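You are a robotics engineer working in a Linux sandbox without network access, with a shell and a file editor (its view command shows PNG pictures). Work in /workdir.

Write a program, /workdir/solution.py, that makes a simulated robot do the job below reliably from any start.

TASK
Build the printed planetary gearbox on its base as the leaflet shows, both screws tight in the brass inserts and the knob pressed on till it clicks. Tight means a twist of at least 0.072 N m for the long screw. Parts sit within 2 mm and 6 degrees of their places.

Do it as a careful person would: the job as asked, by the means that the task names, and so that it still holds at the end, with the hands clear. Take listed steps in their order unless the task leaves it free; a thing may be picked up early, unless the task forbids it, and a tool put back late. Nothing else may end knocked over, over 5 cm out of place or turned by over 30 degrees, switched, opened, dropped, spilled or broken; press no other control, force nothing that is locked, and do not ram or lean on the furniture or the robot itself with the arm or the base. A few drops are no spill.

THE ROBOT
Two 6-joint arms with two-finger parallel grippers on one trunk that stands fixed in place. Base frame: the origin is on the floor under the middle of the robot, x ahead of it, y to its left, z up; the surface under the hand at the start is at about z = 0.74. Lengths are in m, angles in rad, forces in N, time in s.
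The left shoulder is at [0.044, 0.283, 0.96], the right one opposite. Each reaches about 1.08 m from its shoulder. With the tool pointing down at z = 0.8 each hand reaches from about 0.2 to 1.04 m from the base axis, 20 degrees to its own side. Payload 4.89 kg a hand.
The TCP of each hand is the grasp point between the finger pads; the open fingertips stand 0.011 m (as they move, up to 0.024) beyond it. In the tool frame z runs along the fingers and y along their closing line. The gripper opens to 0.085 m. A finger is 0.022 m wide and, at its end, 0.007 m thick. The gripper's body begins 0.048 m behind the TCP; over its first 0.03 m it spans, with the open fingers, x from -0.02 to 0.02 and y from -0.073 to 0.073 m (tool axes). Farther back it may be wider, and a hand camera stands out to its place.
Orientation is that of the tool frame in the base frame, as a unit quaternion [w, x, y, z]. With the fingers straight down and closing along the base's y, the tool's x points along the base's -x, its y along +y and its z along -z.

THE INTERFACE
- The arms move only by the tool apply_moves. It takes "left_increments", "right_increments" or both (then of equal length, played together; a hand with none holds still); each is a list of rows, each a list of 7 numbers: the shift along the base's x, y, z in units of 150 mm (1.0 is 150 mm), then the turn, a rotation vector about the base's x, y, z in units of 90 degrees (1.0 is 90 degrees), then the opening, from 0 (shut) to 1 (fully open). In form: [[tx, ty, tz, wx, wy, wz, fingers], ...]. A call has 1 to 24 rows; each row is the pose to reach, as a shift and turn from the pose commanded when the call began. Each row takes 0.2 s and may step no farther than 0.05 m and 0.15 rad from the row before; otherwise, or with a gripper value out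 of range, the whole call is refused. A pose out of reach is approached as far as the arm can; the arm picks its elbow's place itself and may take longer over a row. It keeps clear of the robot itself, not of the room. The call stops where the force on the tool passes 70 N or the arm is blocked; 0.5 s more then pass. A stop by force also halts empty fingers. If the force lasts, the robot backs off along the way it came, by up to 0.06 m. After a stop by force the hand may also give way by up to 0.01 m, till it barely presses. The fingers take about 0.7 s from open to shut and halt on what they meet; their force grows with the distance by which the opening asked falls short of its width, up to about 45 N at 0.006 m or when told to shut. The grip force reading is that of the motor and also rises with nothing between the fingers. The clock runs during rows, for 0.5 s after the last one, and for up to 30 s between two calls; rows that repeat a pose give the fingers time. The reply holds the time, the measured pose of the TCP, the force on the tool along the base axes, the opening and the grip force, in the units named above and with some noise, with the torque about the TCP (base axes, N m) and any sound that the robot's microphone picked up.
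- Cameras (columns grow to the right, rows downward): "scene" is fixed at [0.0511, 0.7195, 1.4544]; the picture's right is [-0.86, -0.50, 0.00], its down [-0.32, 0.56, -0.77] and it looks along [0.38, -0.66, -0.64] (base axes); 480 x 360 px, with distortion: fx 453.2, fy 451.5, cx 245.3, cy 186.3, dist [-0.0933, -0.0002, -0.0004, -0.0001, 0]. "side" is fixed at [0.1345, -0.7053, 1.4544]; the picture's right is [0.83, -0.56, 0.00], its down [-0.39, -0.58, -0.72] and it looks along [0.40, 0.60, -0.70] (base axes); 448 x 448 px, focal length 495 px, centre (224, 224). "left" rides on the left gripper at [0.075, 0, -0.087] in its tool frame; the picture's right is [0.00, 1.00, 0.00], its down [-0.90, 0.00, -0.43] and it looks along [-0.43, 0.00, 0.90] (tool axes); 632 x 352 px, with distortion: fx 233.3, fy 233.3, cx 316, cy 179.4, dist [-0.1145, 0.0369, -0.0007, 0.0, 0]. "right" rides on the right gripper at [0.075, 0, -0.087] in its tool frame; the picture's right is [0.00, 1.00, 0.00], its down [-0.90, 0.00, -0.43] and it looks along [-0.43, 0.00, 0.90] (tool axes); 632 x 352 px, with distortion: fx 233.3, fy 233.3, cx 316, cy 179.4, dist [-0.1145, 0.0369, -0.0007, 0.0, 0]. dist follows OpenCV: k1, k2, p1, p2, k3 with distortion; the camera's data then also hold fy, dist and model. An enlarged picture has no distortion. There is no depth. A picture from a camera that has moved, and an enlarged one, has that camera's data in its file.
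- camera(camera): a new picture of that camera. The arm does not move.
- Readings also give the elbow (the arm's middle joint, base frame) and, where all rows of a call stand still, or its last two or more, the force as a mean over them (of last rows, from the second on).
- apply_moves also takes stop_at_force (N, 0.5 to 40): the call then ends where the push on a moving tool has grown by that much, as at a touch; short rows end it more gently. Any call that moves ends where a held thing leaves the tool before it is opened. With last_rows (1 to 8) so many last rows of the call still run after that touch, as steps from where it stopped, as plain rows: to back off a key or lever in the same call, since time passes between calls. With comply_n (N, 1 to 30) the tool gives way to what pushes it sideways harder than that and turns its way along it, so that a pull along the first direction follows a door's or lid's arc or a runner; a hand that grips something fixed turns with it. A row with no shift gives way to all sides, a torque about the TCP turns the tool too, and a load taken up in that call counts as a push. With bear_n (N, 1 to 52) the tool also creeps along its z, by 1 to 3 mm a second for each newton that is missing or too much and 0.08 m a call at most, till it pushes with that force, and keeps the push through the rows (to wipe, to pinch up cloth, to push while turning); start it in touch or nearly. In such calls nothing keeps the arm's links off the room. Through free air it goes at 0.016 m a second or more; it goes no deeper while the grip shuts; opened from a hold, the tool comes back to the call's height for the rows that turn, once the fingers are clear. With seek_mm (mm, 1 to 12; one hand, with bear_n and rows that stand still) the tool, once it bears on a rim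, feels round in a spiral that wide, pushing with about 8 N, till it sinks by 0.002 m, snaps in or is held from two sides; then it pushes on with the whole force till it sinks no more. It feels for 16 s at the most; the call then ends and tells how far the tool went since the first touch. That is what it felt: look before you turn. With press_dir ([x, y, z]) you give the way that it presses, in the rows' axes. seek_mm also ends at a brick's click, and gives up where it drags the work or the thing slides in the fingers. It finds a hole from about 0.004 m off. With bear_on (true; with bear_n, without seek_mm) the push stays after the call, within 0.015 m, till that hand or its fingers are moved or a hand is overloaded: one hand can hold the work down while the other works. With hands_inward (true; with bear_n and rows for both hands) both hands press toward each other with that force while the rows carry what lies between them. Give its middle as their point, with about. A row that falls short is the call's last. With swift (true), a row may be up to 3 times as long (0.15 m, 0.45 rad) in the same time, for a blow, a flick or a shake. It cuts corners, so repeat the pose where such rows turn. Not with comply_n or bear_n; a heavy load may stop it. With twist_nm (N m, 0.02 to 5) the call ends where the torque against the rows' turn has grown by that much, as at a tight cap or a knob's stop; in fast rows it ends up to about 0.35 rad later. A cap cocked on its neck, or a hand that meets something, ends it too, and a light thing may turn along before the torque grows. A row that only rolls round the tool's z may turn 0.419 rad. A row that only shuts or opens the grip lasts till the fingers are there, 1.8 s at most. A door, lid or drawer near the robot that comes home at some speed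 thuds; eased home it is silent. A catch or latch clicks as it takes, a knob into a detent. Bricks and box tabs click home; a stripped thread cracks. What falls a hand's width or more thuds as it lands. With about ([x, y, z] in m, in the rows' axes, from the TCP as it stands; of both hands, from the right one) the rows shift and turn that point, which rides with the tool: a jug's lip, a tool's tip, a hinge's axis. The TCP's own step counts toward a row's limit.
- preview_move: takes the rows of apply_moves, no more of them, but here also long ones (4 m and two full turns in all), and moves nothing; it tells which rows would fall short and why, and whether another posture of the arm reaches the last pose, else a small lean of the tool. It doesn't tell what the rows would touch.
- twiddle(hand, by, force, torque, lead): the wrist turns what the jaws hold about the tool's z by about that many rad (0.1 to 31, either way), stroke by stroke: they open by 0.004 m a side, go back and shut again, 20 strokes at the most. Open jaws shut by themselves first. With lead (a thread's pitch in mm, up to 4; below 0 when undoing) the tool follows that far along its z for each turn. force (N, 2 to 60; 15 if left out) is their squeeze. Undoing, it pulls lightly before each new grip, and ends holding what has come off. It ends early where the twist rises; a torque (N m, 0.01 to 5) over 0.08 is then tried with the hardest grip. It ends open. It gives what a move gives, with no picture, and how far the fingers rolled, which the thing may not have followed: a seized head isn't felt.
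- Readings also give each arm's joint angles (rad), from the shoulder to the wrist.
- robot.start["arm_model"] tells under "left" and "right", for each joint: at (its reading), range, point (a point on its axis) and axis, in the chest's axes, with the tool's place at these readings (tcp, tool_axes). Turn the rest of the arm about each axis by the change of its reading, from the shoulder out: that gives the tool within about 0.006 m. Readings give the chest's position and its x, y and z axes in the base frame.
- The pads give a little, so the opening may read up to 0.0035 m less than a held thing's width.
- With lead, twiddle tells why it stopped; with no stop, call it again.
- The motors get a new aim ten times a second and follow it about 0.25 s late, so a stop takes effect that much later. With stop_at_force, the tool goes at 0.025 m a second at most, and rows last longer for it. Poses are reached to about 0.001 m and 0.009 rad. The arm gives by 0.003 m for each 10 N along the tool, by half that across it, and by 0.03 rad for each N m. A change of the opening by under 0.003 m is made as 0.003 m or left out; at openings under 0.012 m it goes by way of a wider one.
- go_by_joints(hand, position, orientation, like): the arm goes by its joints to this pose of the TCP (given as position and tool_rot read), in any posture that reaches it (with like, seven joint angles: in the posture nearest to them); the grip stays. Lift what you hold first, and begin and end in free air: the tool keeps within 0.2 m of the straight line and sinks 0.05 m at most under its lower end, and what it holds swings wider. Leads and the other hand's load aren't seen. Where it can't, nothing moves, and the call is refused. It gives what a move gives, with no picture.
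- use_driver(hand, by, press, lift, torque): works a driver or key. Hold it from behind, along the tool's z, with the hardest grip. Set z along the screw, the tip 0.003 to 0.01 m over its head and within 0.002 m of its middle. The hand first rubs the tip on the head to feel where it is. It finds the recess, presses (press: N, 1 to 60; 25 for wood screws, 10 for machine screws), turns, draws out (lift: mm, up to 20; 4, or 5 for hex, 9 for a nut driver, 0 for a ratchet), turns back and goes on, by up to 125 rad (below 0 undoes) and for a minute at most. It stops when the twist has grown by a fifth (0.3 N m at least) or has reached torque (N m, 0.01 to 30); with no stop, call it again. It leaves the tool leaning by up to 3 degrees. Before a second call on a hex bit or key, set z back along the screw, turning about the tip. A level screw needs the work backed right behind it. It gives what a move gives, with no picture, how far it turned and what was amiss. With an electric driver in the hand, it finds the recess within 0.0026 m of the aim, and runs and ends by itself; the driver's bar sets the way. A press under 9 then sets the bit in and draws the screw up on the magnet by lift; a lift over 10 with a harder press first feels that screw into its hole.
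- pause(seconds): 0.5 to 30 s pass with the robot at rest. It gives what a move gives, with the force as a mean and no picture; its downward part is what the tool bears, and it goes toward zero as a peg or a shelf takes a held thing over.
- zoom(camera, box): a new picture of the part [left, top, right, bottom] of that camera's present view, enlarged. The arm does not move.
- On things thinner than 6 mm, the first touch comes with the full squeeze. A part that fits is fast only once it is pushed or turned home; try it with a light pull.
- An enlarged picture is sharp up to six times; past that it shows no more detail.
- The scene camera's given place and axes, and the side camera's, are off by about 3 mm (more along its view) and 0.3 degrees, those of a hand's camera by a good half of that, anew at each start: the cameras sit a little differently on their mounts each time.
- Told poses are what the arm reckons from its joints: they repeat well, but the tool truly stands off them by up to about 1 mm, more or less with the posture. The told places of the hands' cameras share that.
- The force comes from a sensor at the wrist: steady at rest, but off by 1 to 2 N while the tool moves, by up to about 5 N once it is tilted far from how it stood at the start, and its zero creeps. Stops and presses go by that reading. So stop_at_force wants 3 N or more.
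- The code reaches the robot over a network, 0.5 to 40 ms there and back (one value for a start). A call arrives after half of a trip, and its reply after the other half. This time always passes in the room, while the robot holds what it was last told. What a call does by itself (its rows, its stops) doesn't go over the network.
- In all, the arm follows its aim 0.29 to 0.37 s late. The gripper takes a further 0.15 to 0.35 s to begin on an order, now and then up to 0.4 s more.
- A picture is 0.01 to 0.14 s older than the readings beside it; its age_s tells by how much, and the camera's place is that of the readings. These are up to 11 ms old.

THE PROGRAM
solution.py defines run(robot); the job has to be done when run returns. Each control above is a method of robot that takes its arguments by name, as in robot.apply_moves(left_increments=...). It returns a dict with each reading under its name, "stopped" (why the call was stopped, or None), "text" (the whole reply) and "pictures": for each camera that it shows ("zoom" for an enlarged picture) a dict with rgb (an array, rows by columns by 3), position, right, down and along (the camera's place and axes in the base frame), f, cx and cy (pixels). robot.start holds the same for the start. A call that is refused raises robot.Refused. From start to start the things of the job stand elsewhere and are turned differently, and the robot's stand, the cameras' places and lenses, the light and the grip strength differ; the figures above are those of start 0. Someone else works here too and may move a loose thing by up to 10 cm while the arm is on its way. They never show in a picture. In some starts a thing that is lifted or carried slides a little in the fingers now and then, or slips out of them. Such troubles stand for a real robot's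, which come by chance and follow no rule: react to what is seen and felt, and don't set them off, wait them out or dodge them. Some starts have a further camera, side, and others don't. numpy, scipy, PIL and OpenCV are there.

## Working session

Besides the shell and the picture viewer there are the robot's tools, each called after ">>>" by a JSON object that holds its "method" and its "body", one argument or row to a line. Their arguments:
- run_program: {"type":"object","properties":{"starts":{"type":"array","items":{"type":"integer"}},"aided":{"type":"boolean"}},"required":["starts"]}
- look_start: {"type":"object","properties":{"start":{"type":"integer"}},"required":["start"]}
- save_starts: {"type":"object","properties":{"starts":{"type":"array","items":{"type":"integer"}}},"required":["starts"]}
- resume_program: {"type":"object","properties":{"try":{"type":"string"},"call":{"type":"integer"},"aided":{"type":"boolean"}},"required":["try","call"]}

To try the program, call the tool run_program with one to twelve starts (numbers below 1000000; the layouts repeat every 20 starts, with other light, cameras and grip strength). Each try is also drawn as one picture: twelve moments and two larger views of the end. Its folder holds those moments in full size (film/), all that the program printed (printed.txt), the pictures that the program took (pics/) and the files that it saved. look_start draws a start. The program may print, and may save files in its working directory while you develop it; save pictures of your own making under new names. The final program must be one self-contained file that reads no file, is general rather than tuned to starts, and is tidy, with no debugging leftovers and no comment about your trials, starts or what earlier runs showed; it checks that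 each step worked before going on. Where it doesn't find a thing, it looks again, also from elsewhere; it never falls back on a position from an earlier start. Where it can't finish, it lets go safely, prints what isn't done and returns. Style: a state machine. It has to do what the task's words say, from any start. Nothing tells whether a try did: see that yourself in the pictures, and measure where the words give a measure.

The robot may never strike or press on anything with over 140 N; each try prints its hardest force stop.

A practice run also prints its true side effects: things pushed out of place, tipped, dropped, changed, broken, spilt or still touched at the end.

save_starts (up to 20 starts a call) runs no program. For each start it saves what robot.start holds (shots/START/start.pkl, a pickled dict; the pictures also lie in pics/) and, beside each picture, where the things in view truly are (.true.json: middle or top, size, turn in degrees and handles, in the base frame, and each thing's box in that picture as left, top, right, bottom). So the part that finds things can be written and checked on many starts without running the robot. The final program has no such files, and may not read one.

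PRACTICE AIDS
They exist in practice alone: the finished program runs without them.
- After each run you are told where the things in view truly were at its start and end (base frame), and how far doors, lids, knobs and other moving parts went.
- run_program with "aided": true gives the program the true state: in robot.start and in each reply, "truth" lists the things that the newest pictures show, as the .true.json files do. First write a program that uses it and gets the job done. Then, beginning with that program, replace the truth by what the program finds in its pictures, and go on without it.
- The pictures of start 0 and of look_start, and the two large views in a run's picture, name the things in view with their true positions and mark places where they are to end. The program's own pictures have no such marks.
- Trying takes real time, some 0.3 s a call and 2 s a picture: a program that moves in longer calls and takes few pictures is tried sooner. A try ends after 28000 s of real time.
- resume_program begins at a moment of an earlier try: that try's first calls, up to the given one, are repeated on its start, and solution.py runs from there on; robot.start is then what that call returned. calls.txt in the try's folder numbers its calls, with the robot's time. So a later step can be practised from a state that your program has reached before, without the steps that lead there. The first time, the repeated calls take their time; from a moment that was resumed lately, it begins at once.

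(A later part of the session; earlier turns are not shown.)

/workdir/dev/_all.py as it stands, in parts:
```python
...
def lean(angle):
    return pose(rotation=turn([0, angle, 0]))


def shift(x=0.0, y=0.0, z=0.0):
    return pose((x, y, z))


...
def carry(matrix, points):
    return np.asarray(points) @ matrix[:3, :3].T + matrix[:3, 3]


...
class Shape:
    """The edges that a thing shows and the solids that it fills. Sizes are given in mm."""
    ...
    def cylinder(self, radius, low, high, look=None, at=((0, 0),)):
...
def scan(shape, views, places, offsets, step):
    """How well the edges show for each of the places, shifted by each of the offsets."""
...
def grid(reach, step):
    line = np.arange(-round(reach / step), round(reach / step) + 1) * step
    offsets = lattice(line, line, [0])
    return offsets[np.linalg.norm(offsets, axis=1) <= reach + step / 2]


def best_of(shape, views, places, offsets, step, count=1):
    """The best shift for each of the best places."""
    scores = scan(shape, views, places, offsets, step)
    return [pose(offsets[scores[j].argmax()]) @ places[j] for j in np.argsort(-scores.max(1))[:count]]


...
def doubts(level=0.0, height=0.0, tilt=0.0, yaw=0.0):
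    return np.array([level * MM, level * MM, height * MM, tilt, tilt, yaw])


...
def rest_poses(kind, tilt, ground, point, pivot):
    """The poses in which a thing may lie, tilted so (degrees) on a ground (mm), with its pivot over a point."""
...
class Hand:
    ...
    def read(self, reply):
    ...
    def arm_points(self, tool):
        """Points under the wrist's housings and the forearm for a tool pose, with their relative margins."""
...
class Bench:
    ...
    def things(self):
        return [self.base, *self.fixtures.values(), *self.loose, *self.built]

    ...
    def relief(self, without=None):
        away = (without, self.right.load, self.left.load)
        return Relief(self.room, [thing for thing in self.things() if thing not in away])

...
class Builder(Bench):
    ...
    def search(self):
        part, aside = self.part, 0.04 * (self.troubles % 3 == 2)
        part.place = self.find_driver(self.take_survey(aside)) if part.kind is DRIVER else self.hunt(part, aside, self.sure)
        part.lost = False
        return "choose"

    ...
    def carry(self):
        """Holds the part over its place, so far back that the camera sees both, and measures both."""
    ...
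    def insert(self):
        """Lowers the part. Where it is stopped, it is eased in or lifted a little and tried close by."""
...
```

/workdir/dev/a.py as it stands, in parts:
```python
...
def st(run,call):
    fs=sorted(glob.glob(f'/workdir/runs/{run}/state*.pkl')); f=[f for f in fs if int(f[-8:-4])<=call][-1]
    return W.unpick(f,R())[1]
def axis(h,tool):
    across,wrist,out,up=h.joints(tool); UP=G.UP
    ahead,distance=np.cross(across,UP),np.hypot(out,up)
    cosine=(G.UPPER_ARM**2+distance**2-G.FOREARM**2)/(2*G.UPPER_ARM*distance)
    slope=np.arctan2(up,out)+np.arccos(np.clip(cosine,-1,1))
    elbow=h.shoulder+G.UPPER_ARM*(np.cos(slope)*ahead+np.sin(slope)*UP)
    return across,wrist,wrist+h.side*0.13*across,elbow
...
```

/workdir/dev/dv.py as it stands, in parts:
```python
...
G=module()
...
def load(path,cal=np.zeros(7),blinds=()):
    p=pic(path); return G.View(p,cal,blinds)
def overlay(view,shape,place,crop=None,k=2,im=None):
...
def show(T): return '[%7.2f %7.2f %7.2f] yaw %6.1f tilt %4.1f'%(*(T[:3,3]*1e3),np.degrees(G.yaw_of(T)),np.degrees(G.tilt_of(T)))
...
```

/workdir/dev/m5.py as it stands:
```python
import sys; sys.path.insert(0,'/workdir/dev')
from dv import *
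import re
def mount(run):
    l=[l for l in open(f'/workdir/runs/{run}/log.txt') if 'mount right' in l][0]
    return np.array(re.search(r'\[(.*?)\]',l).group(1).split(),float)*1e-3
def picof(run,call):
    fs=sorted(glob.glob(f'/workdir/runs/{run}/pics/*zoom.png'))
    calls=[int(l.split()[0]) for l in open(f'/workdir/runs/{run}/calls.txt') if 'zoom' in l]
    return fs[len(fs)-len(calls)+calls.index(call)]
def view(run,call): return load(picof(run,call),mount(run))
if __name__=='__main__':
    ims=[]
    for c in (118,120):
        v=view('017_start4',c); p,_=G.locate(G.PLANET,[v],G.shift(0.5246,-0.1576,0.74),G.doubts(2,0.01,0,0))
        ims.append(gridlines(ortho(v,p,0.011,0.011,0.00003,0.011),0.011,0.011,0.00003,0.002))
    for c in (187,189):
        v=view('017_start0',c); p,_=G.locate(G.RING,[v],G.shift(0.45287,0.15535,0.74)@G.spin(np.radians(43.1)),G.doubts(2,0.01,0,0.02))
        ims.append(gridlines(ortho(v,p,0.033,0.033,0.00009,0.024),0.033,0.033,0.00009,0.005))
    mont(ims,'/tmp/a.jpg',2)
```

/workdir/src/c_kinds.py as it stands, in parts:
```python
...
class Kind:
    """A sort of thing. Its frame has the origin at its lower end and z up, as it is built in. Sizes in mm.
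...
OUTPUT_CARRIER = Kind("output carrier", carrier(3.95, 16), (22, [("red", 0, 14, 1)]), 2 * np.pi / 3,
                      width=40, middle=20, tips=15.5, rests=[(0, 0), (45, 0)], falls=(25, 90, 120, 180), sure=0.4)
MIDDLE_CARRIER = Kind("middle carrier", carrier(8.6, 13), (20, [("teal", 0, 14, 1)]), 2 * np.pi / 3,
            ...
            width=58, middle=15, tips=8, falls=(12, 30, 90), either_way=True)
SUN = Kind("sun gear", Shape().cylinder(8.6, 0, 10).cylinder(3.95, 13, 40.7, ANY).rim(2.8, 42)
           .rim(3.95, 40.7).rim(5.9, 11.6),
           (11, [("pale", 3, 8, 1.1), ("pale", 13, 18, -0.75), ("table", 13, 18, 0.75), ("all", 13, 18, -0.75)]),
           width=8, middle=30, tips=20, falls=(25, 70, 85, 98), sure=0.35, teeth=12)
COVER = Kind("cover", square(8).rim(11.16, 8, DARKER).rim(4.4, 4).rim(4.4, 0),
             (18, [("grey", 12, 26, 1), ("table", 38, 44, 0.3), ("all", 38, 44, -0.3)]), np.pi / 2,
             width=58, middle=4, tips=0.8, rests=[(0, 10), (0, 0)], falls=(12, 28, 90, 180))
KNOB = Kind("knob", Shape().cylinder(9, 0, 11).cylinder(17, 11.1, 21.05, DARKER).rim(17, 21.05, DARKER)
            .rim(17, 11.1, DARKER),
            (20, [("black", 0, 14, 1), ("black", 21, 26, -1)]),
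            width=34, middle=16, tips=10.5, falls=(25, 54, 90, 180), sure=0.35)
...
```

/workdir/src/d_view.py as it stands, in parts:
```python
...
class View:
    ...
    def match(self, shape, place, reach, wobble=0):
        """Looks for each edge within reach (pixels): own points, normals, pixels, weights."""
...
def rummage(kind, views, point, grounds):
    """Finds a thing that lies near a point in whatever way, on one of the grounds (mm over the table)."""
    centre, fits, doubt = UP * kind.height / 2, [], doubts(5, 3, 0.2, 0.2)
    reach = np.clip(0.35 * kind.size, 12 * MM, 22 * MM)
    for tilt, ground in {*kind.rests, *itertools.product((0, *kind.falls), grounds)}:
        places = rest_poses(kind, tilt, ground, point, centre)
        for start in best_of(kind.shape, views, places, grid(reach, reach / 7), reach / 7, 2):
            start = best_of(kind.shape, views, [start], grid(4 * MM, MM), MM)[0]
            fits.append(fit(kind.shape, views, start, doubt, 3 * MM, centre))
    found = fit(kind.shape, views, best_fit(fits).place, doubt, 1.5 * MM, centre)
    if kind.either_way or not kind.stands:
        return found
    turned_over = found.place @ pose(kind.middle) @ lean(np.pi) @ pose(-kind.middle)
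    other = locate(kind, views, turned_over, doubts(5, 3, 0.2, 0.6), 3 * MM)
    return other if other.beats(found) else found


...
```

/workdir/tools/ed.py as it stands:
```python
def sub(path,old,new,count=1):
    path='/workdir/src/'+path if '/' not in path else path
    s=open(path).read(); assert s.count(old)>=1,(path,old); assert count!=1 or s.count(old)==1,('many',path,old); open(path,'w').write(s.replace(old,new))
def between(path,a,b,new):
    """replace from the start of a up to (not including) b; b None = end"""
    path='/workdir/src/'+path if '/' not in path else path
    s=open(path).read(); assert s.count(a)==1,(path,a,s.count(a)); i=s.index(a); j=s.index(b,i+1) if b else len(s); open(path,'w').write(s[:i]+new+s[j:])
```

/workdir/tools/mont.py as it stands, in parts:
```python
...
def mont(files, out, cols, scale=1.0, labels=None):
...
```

View /workdir/v/a.jpg

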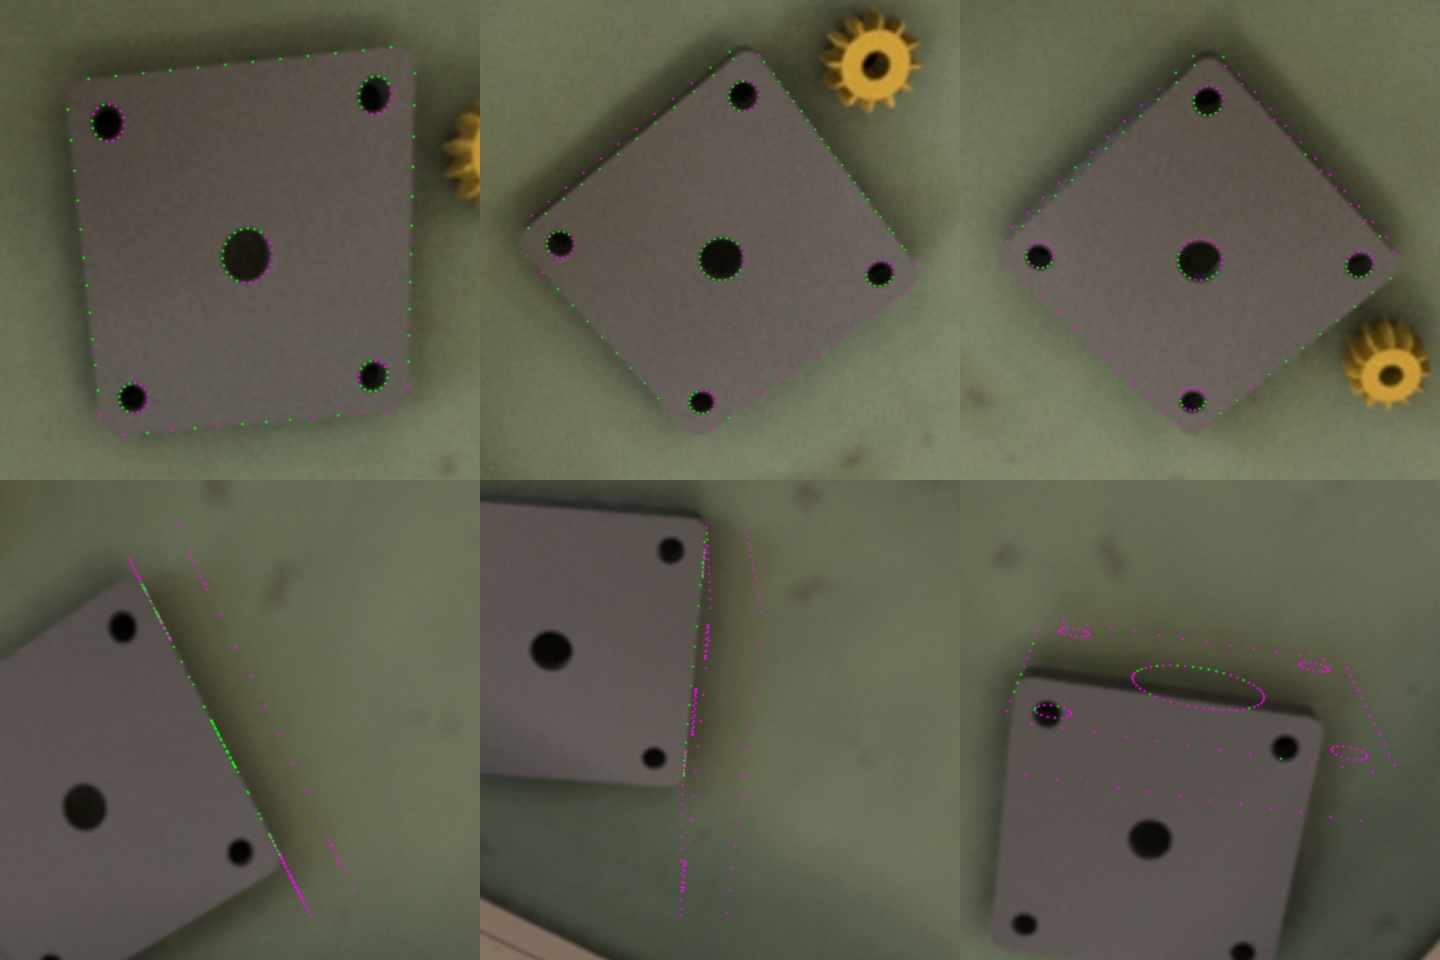

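```bash
cd /workdir; grep -n -B4 "something in the way" runs/035_start133/log.txt | cut -c1-330; sed -n '/search \[the sun gear\] call 181/,/set_down/p' runs/035_start135/log.txt | grep -v "^      " | cut -c1-130; echo; sed -n '/search \[the knob\] call 178/,/set_down/p' runs/035_start134/log.txt | grep -v "^      " | cut -c1-130
```

```text
234-TOPPLE to [ 576.00 -245.00  764.10] yaw   90.1 tilt 103.1 6.407858564791935 0.0
235-      #145 apply_moves: right joints allow a turn about the tool's z of: [2.269, -3.665]
236-      #146 apply_moves: right joints allow a turn about the tool's z of: [2.269, -3.665] | the right forearm leant on something, up to 72 N | hardest press of base, trunk or arm so far: 72 N | stops so far: 1 | stopped in row 10 (right hand): the arm was blocked (forearm on something outside); the commanded pose is now the m
237-      go<lower_to          #146 r [ 542.96 -228.67  783.53] yaw  -30.0 tilt 46.5 err  -1.0  -2.1  17.0 F   2.8  -3.4   0.2 w 40.1 T 0.07 STOP
238:the middle carrier: there is something in the way
== search [the sun gear] call 181 t=494 real 962 cpu 180
    inspect        #187 [ 434.87  154.77  751.06] yaw    1.6 tilt 98.6 share 0.27  moved -24.63  0.77  7.06
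    inspect        #211 [ 434.84  155.44  749.95] yaw   -0.3 tilt 98.2 share 0.29  moved -17.88  6.08  5.95
    inspect        #217 [ 398.78 -420.40  745.01] yaw  143.5 tilt 26.1 share 0.18  moved  4.27  0.95  1.01
    inspect        #223 [ 393.33 -418.14  783.47] yaw   99.5 tilt 86.4 share 0.20  moved  2.19 -32.66  3.47
    inspect        #229 [ 434.99  155.74  750.96] yaw   -0.6 tilt 98.0 share 0.31  moved -26.51  0.74  6.96
    inspect        #235 [ 447.01  152.15  753.74] yaw    2.9 tilt 104.5 share 0.31  moved -33.99 -1.35  9.74
    inspect        #241 [ 434.77  154.76  750.59] yaw    1.4 tilt 100.5 share 0.30  moved -7.23  1.26  6.59
    inspect        #247 [ 434.94  155.49  750.00] yaw    0.2 tilt 99.4 share 0.34  moved -16.06 -16.01  6.00
    inspect        #253 [ 436.16  141.86  750.93] yaw   16.7 tilt 100.9 share 0.20  moved -16.34  4.86  6.93
    inspect        #259 [ 446.88  155.66  753.11] yaw   -1.0 tilt 105.4 share 0.29  moved -25.12 -15.84  9.11
    inspect        #265 [ 418.91 -161.95  824.76] yaw  118.2 tilt 147.3 share 0.44  moved  5.93 16.19 40.76
    inspect        #271 [ 434.57  154.53  751.14] yaw    0.9 tilt 102.9 share 0.26  moved -24.93  0.53  7.14
== choose [the sun gear] call 271 t=687 real 1321 cpu 233
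    plan right [ 428.50 -189.05  806.20] yaw  -70.9 tilt 62.5 part [ 418.91 -161.95  824.76] yaw  118.2 tilt 147.3
== pick [the sun gear] call 271 t=687 real 1321 cpu 233
    measure_part   #275 [ 421.97 -165.80  826.03] yaw  110.6 tilt 156.0 share 0.17  moved  3.06 -3.85  1.27
    measure_part   #275 [ 444.88 -171.46  780.32] yaw  158.7 tilt 98.0 share 0.23  moved 20.99  0.29 -27.32
    measure_part   #275 [ 421.93 -165.81  826.02] yaw  110.6 tilt 156.0 share 0.12  moved -0.04 -0.02 -0.01
the sun gear: it is not where it was
== recover [the sun gear] call 275 t=696 real 1340 cpu 237
== choose [the sun gear] call 279 t=705 real 1352 cpu 237
== search [the sun gear] call 279 t=705 real 1352 cpu 237
    inspect        #285 [ 401.10 -152.56  775.93] yaw  -12.6 tilt 92.2 share 0.25  moved -22.80 19.19 -8.07
    inspect        #309 [ 434.76  153.91  749.92] yaw   -0.7 tilt 99.5 share 0.28  moved -19.68  4.06  5.92
    inspect        #315 [ 360.15 -403.90  749.51] yaw    4.5 tilt 77.6 share 0.29  moved -32.36  7.86 -30.49
    inspect        #321 [ 396.23 -418.88  750.23] yaw  135.7 tilt 24.0 share 0.23  moved  1.32 11.13  6.23
    inspect        #327 [ 434.65  154.70  751.36] yaw   -4.2 tilt 96.9 share 0.26  moved -26.85 -0.30  7.36
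    inspect        #333 [ 447.07  151.98  753.68] yaw   -1.0 tilt 105.6 share 0.34  moved -33.93 -1.52  9.68
    inspect        #339 [ 434.61  154.61  751.46] yaw    1.1 tilt 102.9 share 0.37  moved -7.39  1.11  7.46
    inspect        #345 [ 434.99  155.80  750.66] yaw    0.4 tilt 98.1 share 0.26  moved -16.01 -15.70  6.66
    inspect        #351 [ 446.95  155.64  753.49] yaw   -1.4 tilt 105.6 share 0.34  moved -25.05 -15.86  9.49
    inspect        #357 [ 434.40  149.62  747.48] yaw    8.7 tilt 84.7 share 0.20  moved -18.10 12.62  3.48
    inspect        #363 [ 437.86 -188.99  776.63] yaw  136.2 tilt 82.4 share 0.18  moved 24.88 -10.85 -7.37
    inspect        #369 [ 400.71 -152.26  774.99] yaw  -16.8 tilt 90.5 share 0.24  moved -23.19 19.49 -9.01
== choose [the sun gear] call 369 t=896 real 1703 cpu 290
    plan left [ 478.95  155.13  764.34] yaw    0.7 tilt 60.0 part [ 434.61  154.61  751.46] yaw    1.1 tilt 102.9
== pick [the sun gear] call 370 t=907 real 1716 cpu 291
    measure_part   #375 [ 434.93  153.77  752.18] yaw    1.1 tilt 103.4 share 0.27  moved  0.32 -0.84  0.72
    measure_part   #375 [ 446.42  152.99  753.87] yaw   -0.0 tilt 101.5 share 0.33  moved -8.03 -1.86  6.96
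    measure_part   #375 [ 434.92  153.70  752.19] yaw    1.1 tilt 103.4 share 0.26  moved -0.01 -0.07  0.01
the sun gear: it is not where it was
== recover [the sun gear] call 375 t=916 real 1732 cpu 292
== choose [the sun gear] call 379 t=923 real 1740 cpu 292
== search [the sun gear] call 379 t=923 real 1740 cpu 292
    inspect        #385 [ 435.54  155.37  750.75] yaw   -4.5 tilt 98.3 share 0.30  moved -18.90  0.53  6.75
    inspect        #410 [ 435.01  155.39  750.28] yaw   -0.3 tilt 98.6 share 0.32  moved -19.47  6.17  6.28
    inspect        #422 [ 440.27 -189.60  787.08] yaw  130.7 tilt 92.9 share 0.21  moved 27.28 -11.46  3.08
    inspect        #428 [ 435.61  155.34  750.28] yaw    2.5 tilt 103.2 share 0.36  moved -18.83  0.50  6.28
== choose [the sun gear] call 428 t=1032 real 1927 cpu 317
    plan right [ 474.72  155.57  766.10] yaw    0.3 tilt 45.9 part [ 435.61  155.34  750.28] yaw    2.5 tilt 103.2
== pick [the sun gear] call 429 t=1041 real 1941 cpu 319
    measure_part   #434 [ 435.88  155.50  751.29] yaw    0.8 tilt 105.2 share 0.24  moved  0.26  0.16  1.01
    measure_part   #434 [ 447.98  152.49  746.99] yaw    0.3 tilt 102.7 share 0.40  moved -7.44 -2.97  1.36
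    measure_part   #434 [ 448.00  152.63  746.99] yaw    0.3 tilt 102.7 share 0.38  moved  0.02  0.15 -0.00
    grasp          #439 [ 447.06  152.62  786.32] yaw   10.8 tilt 102.7 share 0.41  in tool  0.23  0.08  0.27 
== carry [the sun gear] call 439 t=1064 real 1980 cpu 323
== set_down [the sun gear] call 439 t=1064 real 1980 cpu 323

== search [the knob] call 178 t=466 real 948 cpu 179
    inspect        #184 [ 691.41 -126.95  745.66] yaw  141.2 tilt 47.2 share 0.23  moved 15.41  3.29 -11.34
    inspect        #207 [ 684.87 -119.81  739.04] yaw   -0.6 tilt  6.5 share 0.24  moved  2.95  0.22 -17.96
    inspect        #213 [ 518.22 -215.40  754.59] yaw  168.9 tilt 85.7 share 0.14  moved 19.56 -8.62 -2.41
    inspect        #219 [ 497.79 -258.63  786.16] yaw  108.6 tilt 57.9 share 0.09  moved  9.58 -1.91 29.16
    inspect        #225 [ 682.49 -121.21  761.76] yaw  145.8 tilt 167.2 share 0.21  moved  3.49 -3.21  4.76
    inspect        #231 [ 681.77 -120.83  762.73] yaw  100.9 tilt 167.6 share 0.21  moved -13.73  1.67  5.73
    inspect        #237 [ 681.62 -107.26  746.63] yaw  -90.8 tilt 52.6 share 0.30  moved -9.38 -1.26 -10.37
    inspect        #243 [ 685.39 -118.52  739.77] yaw   -0.5 tilt 10.8 share 0.23  moved  4.89 15.98 -17.23
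    inspect        #249 [ 681.17 -107.55  746.96] yaw  -85.4 tilt 53.8 share 0.37  moved  6.67 -6.05 -10.04
    inspect        #255 [ 664.90 -120.48  755.95] yaw    4.3 tilt 92.2 share 0.12  moved  2.40 -3.98 -1.05
    inspect        #261 [ 388.43   62.49  789.96] yaw   -1.4 tilt  2.8 share 0.08  moved -13.15  3.04 -7.04
    inspect        #267 [ 685.81 -118.32  738.67] yaw    0.2 tilt 10.5 share 0.25  moved  9.81 11.93 -18.33
== choose [the knob] call 267 t=651 real 1278 cpu 222
    plan right [ 684.45 -134.66  766.94] yaw  -83.1 tilt 53.8 part [ 681.17 -107.55  746.96] yaw  -85.4 tilt 53.8
== pick [the knob] call 267 t=651 real 1278 cpu 222
    measure_part   #271 [ 681.18 -107.55  746.11] yaw  -85.1 tilt 54.0 share 0.46  moved  0.00  0.00 -0.84
    measure_part   #271 [ 681.17 -107.55  746.05] yaw  -93.0 tilt 53.9 share 0.41  moved -1.02  8.44 -7.12
    measure_part   #271 [ 681.14 -107.64  746.28] yaw  -85.1 tilt 54.0 share 0.56  moved -0.04 -0.09  0.16
    grasp          #276 [ 682.00 -107.88  787.79] yaw  -85.6 tilt 54.1 share 0.72  in tool  0.81 -0.14 -1.21 MOVED
== carry [the knob] call 276 t=668 real 1312 cpu 223
    grasp          #279 [ 428.11   67.40  888.69] yaw   15.2 tilt  0.4 share 0.61  in tool -0.00  0.05  0.04 
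    measure_stack  #280 [ 401.08   59.23  740.00] yaw   15.4 tilt  0.0 share 0.90  moved -0.50 -0.23 -0.00
== insert [the knob] call 280 t=676 real 1330 cpu 224
UPRIGHT in hand [ 428.11   67.39  888.69] yaw   15.2 tilt  0.4
== set_down [the knob] call 280 t=676 real 1330 cpu 224
```

```bash
cd /workdir; for s in 133 134 135; do sed -n '/search \[the output carrier\]/,/== check/p' runs/035_start$s/log.txt | grep -v "^      " | cut -c1-130; echo; done | head -90; grep -h -A8 "== pick \[the cover\]" runs/029*/log.txt runs/030*/log.txt | grep measure_part | awk '{for(i=1;i<=NF;i++) if($i=="share") print $(i+1)}' | sort -n | tr '\n' ' '
```

```text
== search [the output carrier] call 85 t=206 real 424 cpu 66
    inspect        #91 [ 402.87  223.23  775.94] yaw   88.6 tilt 175.4 share 0.20  moved -9.13 18.63 15.94
    inspect        #115 [ 407.95  238.12  741.83] yaw  -72.0 tilt 44.5 share 0.74  moved  2.98 11.47 -18.17
== choose [the output carrier] call 115 t=309 real 663 cpu 155
    plan right [ 401.71  212.13  769.04] yaw   76.5 tilt 44.5 part [ 407.95  238.12  741.83] yaw  -72.0 tilt 44.5
== pick [the output carrier] call 115 t=309 real 663 cpu 155
    measure_part   #119 [ 407.73  238.08  741.83] yaw  -71.8 tilt 44.5 share 0.77  moved -0.22 -0.04  0.00
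    measure_part   #119 [ 407.68  238.26  741.78] yaw  -71.8 tilt 44.5 share 0.73  moved -0.05  0.18 -0.05
    grasp          #124 [ 407.96  238.50  781.60] yaw  -71.6 tilt 44.5 share 0.64  in tool -0.50  0.02 -0.39 
== carry [the output carrier] call 124 t=350 real 709 cpu 156
    grasp          #126 [ 492.46  -12.25  817.91] yaw -132.4 tilt  0.4 share 0.75  in tool -0.57  0.00 -0.33 
    measure_stack  #127 [ 462.77  -20.77  740.00] yaw  174.6 tilt  0.0 share 0.82  moved  0.82 -0.28  0.00
== insert [the output carrier] call 127 t=355 real 721 cpu 157
== release [the output carrier] call 130 t=363 real 738 cpu 157
== check [the output carrier] call 132 t=367 real 743 cpu 157

== search [the output carrier] call 93 t=217 real 460 cpu 77
    inspect        #99 [ 457.56  -38.76  775.65] yaw   -3.6 tilt 172.0 share 0.17  moved -13.03 -3.76 15.65
    inspect        #124 [ 468.74  -40.43  770.18] yaw  -12.9 tilt 133.5 share 0.76  moved 11.87 -4.86 10.18
== choose [the output carrier] call 124 t=316 real 675 cpu 150
    plan right [ 437.38  -32.76  763.84] yaw  -13.8 tilt 47.6 part [ 468.74  -40.43  770.18] yaw  -12.9 tilt 133.5
== pick [the output carrier] call 124 t=316 real 675 cpu 150
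    measure_part   #128 [ 468.77  -40.46  769.88] yaw  -14.2 tilt 132.7 share 0.70  moved  0.03 -0.02 -0.30
    measure_part   #128 [ 468.88  -40.45  769.86] yaw  -14.2 tilt 132.7 share 0.69  moved  0.11  0.01 -0.02
    grasp          #135 [ 469.11  -40.56  810.18] yaw  -12.4 tilt 132.1 share 0.78  in tool -0.33 -0.09 -0.27 
== carry [the output carrier] call 135 t=352 real 720 cpu 151
== set_down [the output carrier] call 135 t=352 real 721 cpu 151
== choose [the output carrier] call 139 t=366 real 745 cpu 153
== search [the output carrier] call 139 t=366 real 745 cpu 153
    inspect        #145 [ 347.89  -70.73  742.01] yaw  -89.2 tilt 44.7 share 0.72  moved  4.24  1.94 -17.99
== choose [the output carrier] call 145 t=376 real 809 cpu 175
    plan right [ 321.75  -83.60  771.15] yaw   26.2 tilt 23.2 part [ 347.89  -70.73  742.01] yaw  -89.2 tilt 44.7
== pick [the output carrier] call 145 t=376 real 809 cpu 175
    measure_part   #149 [ 347.90  -70.64  742.00] yaw  -89.1 tilt 44.7 share 0.79  moved  0.01  0.08 -0.01
    measure_part   #149 [ 347.94  -70.69  742.02] yaw  -89.1 tilt 44.7 share 0.85  moved  0.04 -0.05  0.02
    grasp          #154 [ 347.92  -70.87  782.00] yaw  -89.0 tilt 45.4 share 0.74  in tool -0.08 -0.05  0.03 
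== carry [the output carrier] call 154 t=415 real 854 cpu 176
    grasp          #156 [ 430.25   67.81  805.20] yaw  -97.1 tilt  0.1 share 0.83  in tool -0.10 -0.05  0.13 
    measure_stack  #157 [ 401.57   59.46  740.00] yaw   15.4 tilt  0.0 share 0.78  moved -0.75  0.10  0.00
== insert [the output carrier] call 157 t=419 real 864 cpu 177
== release [the output carrier] call 160 t=427 real 877 cpu 177
== check [the output carrier] call 162 t=430 real 882 cpu 177

== search [the output carrier] call 90 t=232 real 466 cpu 83
    inspect        #96 [ 521.33   38.88  777.52] yaw -172.6 tilt 166.2 share 0.09  moved -6.46 -21.92 17.52
    inspect        #120 [ 533.21   37.59  769.97] yaw    5.5 tilt 133.9 share 0.70  moved 10.93  1.37  9.97
== choose [the output carrier] call 120 t=324 real 663 cpu 147
    plan right [ 501.05   35.34  763.44] yaw -176.0 tilt 47.9 part [ 533.21   37.59  769.97] yaw    5.5 tilt 133.9
== pick [the output carrier] call 120 t=324 real 664 cpu 147
    measure_part   #125 [ 532.68   37.25  768.03] yaw    4.5 tilt 133.8 share 0.62  moved -0.53 -0.35 -1.94
    measure_part   #125 [ 532.60   37.19  768.05] yaw    4.5 tilt 133.8 share 0.54  moved -0.09 -0.06  0.03
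    grasp          #131 [ 533.50   37.30  809.38] yaw    3.1 tilt 133.0 share 0.81  in tool  0.59  0.09 -0.95 MOVED
== carry [the output carrier] call 131 t=364 real 710 cpu 148
== set_down [the output carrier] call 131 t=364 real 710 cpu 148
== choose [the output carrier] call 137 t=384 real 746 cpu 149
== search [the output carrier] call 137 t=384 real 746 cpu 149
    inspect        #143 [ 562.80  -39.42  741.23] yaw  -22.1 tilt 45.0 share 0.70  moved -0.20  6.09 -18.77
== choose [the output carrier] call 143 t=396 real 810 cpu 172
    plan right [ 554.24  -64.98  768.22] yaw -108.5 tilt 45.0 part [ 562.80  -39.42  741.23] yaw  -22.1 tilt 45.0
== pick [the output carrier] call 143 t=396 real 810 cpu 172
    measure_part   #147 [ 562.64  -39.66  740.03] yaw  -22.1 tilt 44.4 share 0.76  moved -0.16 -0.24 -1.20
    measure_part   #147 [ 562.63  -39.84  740.04] yaw  -22.1 tilt 44.4 share 0.78  moved -0.01 -0.17  0.02
    grasp          #153 [ 562.29  -39.70  780.90] yaw  -22.3 tilt 45.0 share 0.77  in tool  0.67 -0.00 -0.84 MOVED
== carry [the output carrier] call 153 t=435 real 855 cpu 173
    grasp          #156 [ 443.20 -167.48  817.50] yaw  106.0 tilt  0.1 share 0.77  in tool  0.03  0.01 -0.04 
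    measure_stack  #157 [ 412.98 -178.14  740.00] yaw   75.8 tilt  0.0 share 0.80  moved -1.21  0.13 -0.00
== insert [the output carrier] call 157 t=442 real 870 cpu 173
== release [the output carrier] call 163 t=455 real 894 cpu 173
== check [the output carrier] call 165 t=458 real 898 cpu 173

0.68 0.68 0.75 0.77 0.81 0.84 0.85 0.85 0.85 0.85 0.86 0.87 0.87 0.88 0.88 0.88 0.89 0.89 0.89 0.90 0.90 0.90 0.90 0.91 0.91 0.92 0.95 0.95 
```

```bash
cd /workdir; sed -n 236p runs/035_start133/log.txt; grep -n "^14[4-7] " runs/035_start133/calls.txt | cut -c1-600; cat > /tmp/t3.py <<'E'
import sys; sys.path.insert(0,'/workdir/dev')
from a import *
from gearbox import *
B=st('035_start133',146); h=B.right
print(B.index,show(h.tool@DOWN),h.tool[:3,2])
tool=h.tool
across,wrist,end,elbow=axis(h,tool)
d=[t for t in B.loose if t.kind is G.DRIVER][0]
print('driver',show(d.place)); print(' wrist',wrist,'end',end,'elbow',elbow,'shoulder',h.shoulder)
top=G.carry(d.place,[(x,y,z) for x in np.linspace(-.021,.021,7) for y in np.linspace(-.021,.021,7) for z in (0.224,0.2,0.18,0.15)])
for name,a,b in (('forearm',end,elbow),('w1',wrist,end)):
    t=np.clip((top-a)@(b-a)/((b-a)@(b-a)),0,1); D=np.linalg.norm(top-(a+t[:,None]*(b-a)),axis=1); k=D.argmin()
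    print('  ',name,'dist %.3f at t=%.2f'%(D[k],t[k]),'offset',top[k]-(a+t[k]*(b-a)),'across',(top[k]-(a+t[k]*(b-a)))@across)
rel=B.relief(B.part); print('   gap',rel.gap(h.arm_points(tool),rel.known))
for t in B.things(): print(t.kind.name,show(t.place))
E
python3 /tmp/t3.py; ls runs/035_start133/film
```

```text
      #146 apply_moves: right joints allow a turn about the tool's z of: [2.269, -3.665] | the right forearm leant on something, up to 72 N | hardest press of base, trunk or arm so far: 72 N | stops so far: 1 | stopped in row 10 (right hand): the arm was blocked (forearm on something outside); the commanded pose is now the measured one
144:144 387.0 s zoom
145:145 394.0 s apply_moves
146:146 397.3 s apply_moves
147:147 398.3 s pause
2 [ 542.96 -228.67  783.53] yaw  -30.0 tilt 46.5 [ 0.6317 -0.3561 -0.6886]
driver [ 511.22 -456.77  738.42] yaw   54.5 tilt  0.2
 wrist [ 0.3126 -0.1737  0.8952] end [ 0.3611 -0.2943  0.8952] elbow [ 0.3152 -0.3171  1.2839] shoulder [ 0.0599 -0.4199  0.96  ]
   forearm dist 0.197 at t=0.00 offset [ 0.1449 -0.1327 -0.0069] across -0.17724566892087862
   w1 dist 0.197 at t=1.00 offset [ 0.1449 -0.1327 -0.0069] across -0.17724566892087862
   gap 0.012
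base [ 462.77  -20.77  740.00] yaw  174.6 tilt  0.0
block [ 511.35 -456.60  740.00] yaw   55.6 tilt  0.0
rack [ 384.91 -288.79  740.00] yaw  -92.7 tilt  0.0
board [ 323.49   75.50  740.00] yaw   95.8 tilt  0.0
dowel [ 387.40 -236.35  746.00] yaw  -92.7 tilt  0.0
dowel [ 385.74 -271.31  746.00] yaw  -92.7 tilt  0.0
screw [ 384.08 -306.27  746.00] yaw  -92.7 tilt  0.0
screw [ 382.42 -341.23  746.00] yaw  -92.7 tilt  0.0
bearing [ 301.90   10.99  753.00] yaw   95.8 tilt  0.0
driver [ 511.22 -456.77  738.42] yaw   54.5 tilt  0.2
middle carrier [ 323.69 -440.56  739.63] yaw   73.6 tilt  0.0
planet [ 349.46 -105.01  740.00] yaw   -0.0 tilt  0.0
planet [ 518.58  222.47  740.00] yaw   -0.0 tilt  0.0
planet [ 490.35 -118.16  740.00] yaw    0.0 tilt  0.0
planet [ 558.40 -174.85  740.00] yaw    0.0 tilt  0.0
planet [ 230.51   93.72  740.00] yaw   -0.0 tilt  0.0
planet [ 495.28   97.64  740.00] yaw    0.0 tilt  0.0
ring [ 605.43  154.57  740.00] yaw   67.6 tilt  0.0
ring [ 287.73 -122.10  740.00] yaw    1.3 tilt  0.0
sun gear [ 220.08 -305.12  740.00] yaw   -0.0 tilt  0.0
cover [ 482.11 -287.36  750.00] yaw   78.9 tilt  0.0
knob [ 456.28 -211.39  740.00] yaw   -0.0 tilt  0.0
bearing [ 462.77  -20.77  766.00] yaw   99.6 tilt  0.0
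output carrier [ 463.03  -20.56  757.14] yaw -133.2 tilt  0.0
00_0s.png
01_18s.png
02_59s.png
03_108s.png
04_130s.png
05_153s.png
06_173s.png
07_211s.png
08_301s.png
09_379s.png
10_445s.png
11_499s.png
```

```bash
cd /workdir; cat > /tmp/t4.py <<'E'
import sys; sys.path.insert(0,'/workdir/dev')
from m5 import *
from a import st
from gearbox import *
def zviews(run,a,b,mount):
    zs=[int(l.split()[0]) for l in open(f'/workdir/runs/{run}/calls.txt') if 'zoom' in l]
    return [load(picof(run,z),mount) for z in zs if a<=z<=b]
if __name__=='__main__':
    ims=[]
    B=st('035_start135',181); views=zviews('035_start135',182,187,B.hand.mount)
    for x in (0.448,):
        p=shift(x,0.1526,0.747)@lean(np.radians(102.7))
        f=fit(SUN.shape,views,p,doubts(3,2,0.1,0),2*MM,UP*0.02); print(show(f.place),f.share,f.count)
        ims+=[overlay(v,SUN.shape,f.place,crop=480,k=3) for v in views]
    B=st('035_start134',178); views=zviews('035_start134',179,184,B.hand.mount); B2=st('035_start134',276)
    B3=st('035_start134',267); p=B3.part.place
    f=fit(KNOB.shape,views,p,doubts(3,2,0.1,0),2*MM,UP*0.01); print(show(f.place),f.share,f.count)
    ims+=[overlay(v,KNOB.shape,f.place,crop=480,k=3) for v in views]
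    mont(ims,'/workdir/v/a.jpg',3)
E
python3 /tmp/t4.py
```

```text
[ 447.90  152.79  748.54] yaw   -1.0 tilt 103.7 0.3267605837623952 177
[ 681.29 -107.47  746.89] yaw  -85.4 tilt 53.8 0.4443623270477644 278
```

View /workdir/v/a.jpg

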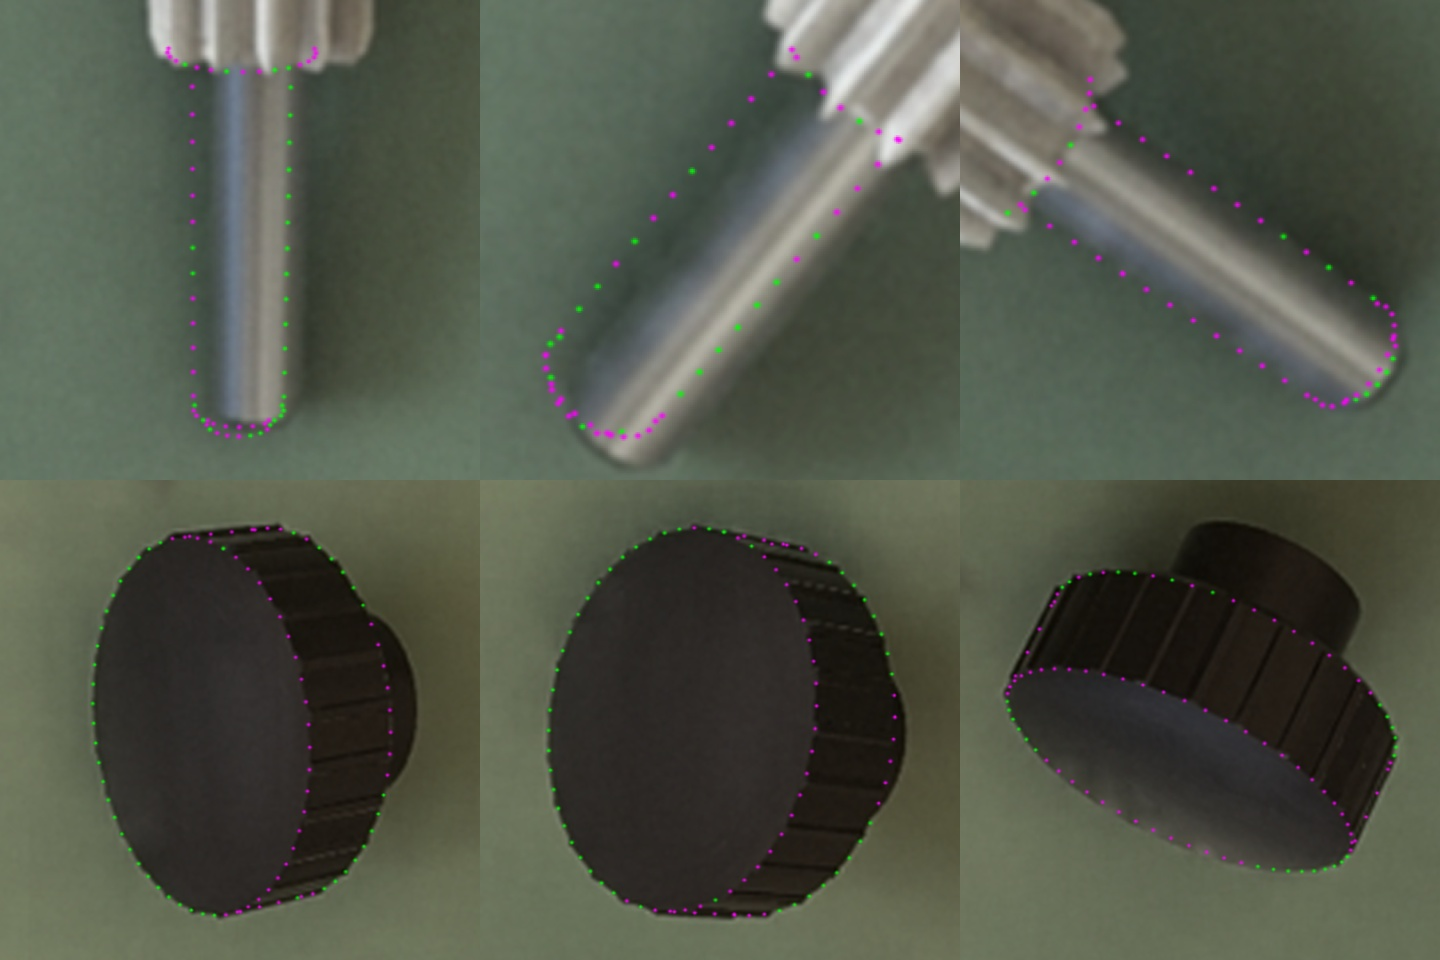

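```bash
cd /workdir; cat > /tmp/t5.py <<'E'
import sys; sys.path.insert(0,'/tmp')
from t4 import *
import re,time
def cases(run,kindname):
    out=[]; cur=None
    for l in open(f'/workdir/runs/{run}/log.txt'):
        if l.startswith('=='): cur=l
        m=re.match(r'\s+inspect\s+#(\d+) \[(.*?)\].*tilt\s+(\S+) share (\S+)\s+moved(.*)',l)
        if m and kindname in cur:
            p=np.array(m.group(2).split(),float)-np.array(m.group(5).split(),float)
            out.append((int(m.group(1)),p*1e-3,float(m.group(3)),float(m.group(4))))
    return out
def handof(run,call):
    import json
    d=json.load(open(picof(run,call)[:-4]+'.json')); 
    ls=[l for l in open(f'/workdir/runs/{run}/log.txt') if re.search(r'#(\d+) apply_moves: (left|right)',l) and int(re.search(r'#(\d+)',l).group(1))<call]
    return re.search(r'apply_moves: (left|right)',ls[-1]).group(1)
sets=[('035_start135','sun gear',SUN,(187,211,223,235,265,285,333)),('035_start134','knob',KNOB,(184,207,225,237,243,261)),('035_start133','output carrier',OUTPUT_CARRIER,(91,)),('035_start134','output carrier',OUTPUT_CARRIER,(99,)),('035_start135','output carrier',OUTPUT_CARRIER,(96,)),('035_start130','cover',COVER,(182,442))]
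for run,name,kind,calls in sets:
    B=st(run,300)
    for call,p,tilt,share in cases(run,name):
        if call not in calls: continue
        views=zviews(run,call-5,call,getattr(B,handof(run,call)).mount); t=time.time()
        f=rummage(kind,views,p,[round((p[2]-TABLE-kind.width/2)*1e3)])
        print(run,name,call,p[:2],'was %.0f %.2f'%(tilt,share),'->',show(f.place),'%.2f'%f.share,f.count,'%.0fs'%(time.time()-t),flush=True)
E
python3 - <<'E'
import sys; sys.path.insert(0,'tools')
from ed import *
sub('src/c_kinds.py','''SUN = Kind("sun gear", Shape().cylinder(8.6, 0, 10).cylinder(3.95, 13, 40.7, ANY).rim(2.8, 42)
           .rim(3.95, 40.7).rim(5.9, 11.6),''','''SUN = Kind("sun gear", Shape().cylinder(8.6, 0, 10, LIGHTER).cylinder(3.95, 13, 40.7, ANY).rim(2.8, 42)
           .rim(3.95, 40.7).rim(5.9, 11.6).rim(6.5, 0, LIGHTER),''')
sub('src/c_kinds.py','falls=(25, 70, 85, 98)','falls=(25, 70, 88, 103)')
sub('src/c_kinds.py','''Shape().cylinder(9, 0, 11).cylinder(17, 11.1, 21.05, DARKER).rim(17, 21.05, DARKER)
            .rim(17, 11.1, DARKER),''','''Shape().cylinder(9, 0, 11, DARKER).cylinder(17, 11.1, 21.05, DARKER).rim(17, 21.05, DARKER)
            .rim(17, 11.1, DARKER).rim(9, 0, DARKER),''')
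s=open('src/c_kinds.py').read().replace('falls=(25, 90, 120, 180)','falls=(25, 90, 133, 180)'); open('src/c_kinds.py','w').write(s)
sub('src/d_view.py','reach = np.clip(0.35 * kind.size, 12 * MM, 22 * MM)','reach = np.clip(0.5 * kind.size, 12 * MM, 26 * MM)')
E
python3 /tmp/t5.py
```

```text
035_start135 sun gear 187 [0.4595 0.154 ] was 99 0.27 -> [ 447.55  154.02  750.47] yaw   -0.5 tilt 103.6 0.25 304 3s
035_start135 sun gear 211 [0.4527 0.1494] was 98 0.29 -> [ 447.48  153.84  750.54] yaw    2.4 tilt 104.1 0.25 295 3s
035_start135 sun gear 223 [ 0.3911 -0.3855] was 86 0.20 -> [ 388.15 -362.99  778.02] yaw -105.9 tilt 23.0 0.19 278 4s
035_start135 sun gear 235 [0.481  0.1535] was 104 0.31 -> [ 447.40  154.01  751.70] yaw    2.2 tilt 106.0 0.27 313 4s
035_start135 sun gear 265 [ 0.413  -0.1781] was 147 0.44 -> [ 403.49 -192.87  741.26] yaw    0.0 tilt  2.3 0.17 252 4s
035_start135 sun gear 285 [ 0.4239 -0.1718] was 92 0.25 -> [ 439.97 -161.34  738.67] yaw    0.0 tilt  2.0 0.22 252 3s
035_start135 sun gear 333 [0.481  0.1535] was 106 0.34 -> [ 447.57  155.11  753.83] yaw    1.4 tilt 107.5 0.25 305 3s
035_start134 knob 184 [ 0.676  -0.1302] was 47 0.23 -> [ 687.37 -117.87  739.90] yaw -157.1 tilt 17.5 0.21 257 2s
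035_start134 knob 207 [ 0.6819 -0.12  ] was 6 0.24 -> [ 684.46 -119.43  739.17] yaw    0.4 tilt  5.6 0.24 247 2s
035_start134 knob 225 [ 0.679 -0.118] was 167 0.21 -> [ 686.82 -115.65  741.18] yaw -146.6 tilt 21.0 0.22 255 3s
035_start134 knob 237 [ 0.691 -0.106] was 53 0.30 -> [ 684.16 -121.40  738.95] yaw   -0.1 tilt  6.0 0.22 249 3s
035_start134 knob 243 [ 0.6805 -0.1345] was 11 0.23 -> [ 685.43 -119.10  739.75] yaw    0.8 tilt 10.3 0.24 255 2s
035_start134 knob 261 [0.4016 0.0595] was 3 0.08 -> [ 388.73   61.56  779.02] yaw    0.1 tilt  4.3 0.10 238 2s
035_start133 output carrier 91 [0.412  0.2046] was 175 0.20 -> [ 407.90  238.08  742.02] yaw   48.1 tilt 44.5 0.71 574 20s
035_start134 output carrier 99 [ 0.4706 -0.035 ] was 172 0.17 -> [ 469.62  -40.56  770.24] yaw -132.1 tilt 133.3 0.72 331 18s
035_start135 output carrier 96 [0.5278 0.0608] was 166 0.09 -> [ 533.11   37.54  769.95] yaw -159.2 tilt 133.8 0.53 369 20s
035_start130 cover 182 [0.449 0.134] was 179 0.59 -> [ 450.58  149.65  748.12] yaw  122.8 tilt 179.1 0.59 453 10s
035_start130 cover 442 [ 0.564  -0.0454] was 179 0.59 -> [ 576.87  -66.10  747.74] yaw -140.8 tilt 179.3 0.58 441 15s
```

```bash
cd /workdir; cat > /tmp/t6.py <<'E'
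import sys; sys.path.insert(0,'/tmp')
from t4 import *
ims=[]
B=st('035_start135',181); views=zviews('035_start135',182,187,B.hand.mount)
f=rummage(SUN,views,np.array([0.4595,0.154,0.744]),[0]); print(show(f.place),f.share,f.count)
ims+=[overlay(v,SUN.shape,f.place,crop=480,k=3) for v in views]
B=st('035_start134',178); views=zviews('035_start134',179,184,B.hand.mount)
p=st('035_start134',267).part.place; c=carry(p,UP*KNOB.height/2); print(c,p[:3,2],carry(p,KNOB.hull)[:,2].min())
print(scan(KNOB.shape,views,[p],np.zeros((1,3)),2.4*MM),fit(KNOB.shape,views,p,doubts(5,3,.2,.2),3*MM,UP*0.01)[1:])
places=rest_poses(KNOB,54,0,np.array([0.676,-0.1302,0.75]),UP*KNOB.height/2)
for s in best_of(KNOB.shape,views,places,grid(0.017,0.017/7),0.017/7,3):
    print(carry(s,UP*KNOB.height/2),s[:3,2],scan(KNOB.shape,views,[s],np.zeros((1,3)),2.4*MM))
s=best_of(KNOB.shape,views,places,grid(0.017,0.017/7),0.017/7,3)[0]
ims+=[overlay(v,KNOB.shape,s,crop=480,k=3) for v in views]
mont(ims,'/workdir/v/a.jpg',3)
E
python3 /tmp/t6.py
```

```text
[ 447.55  154.02  750.47] yaw   -0.5 tilt 103.6 0.250695848023813 304
[ 0.6822 -0.116   0.7532] [ 0.0967 -0.8012  0.5905] 0.7396977306190715
[[0.646]] (np.float64(0.5144274072654679), 334)
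[ 0.6857 -0.1205  0.7535] [-0.6336  0.503   0.5878] [[0.748]]
[ 0.6857 -0.1205  0.7535] [-0.7121  0.384   0.5878] [[0.7448]]
[ 0.6857 -0.1205  0.7535] [-0.7684  0.253   0.5878] [[0.74]]
```

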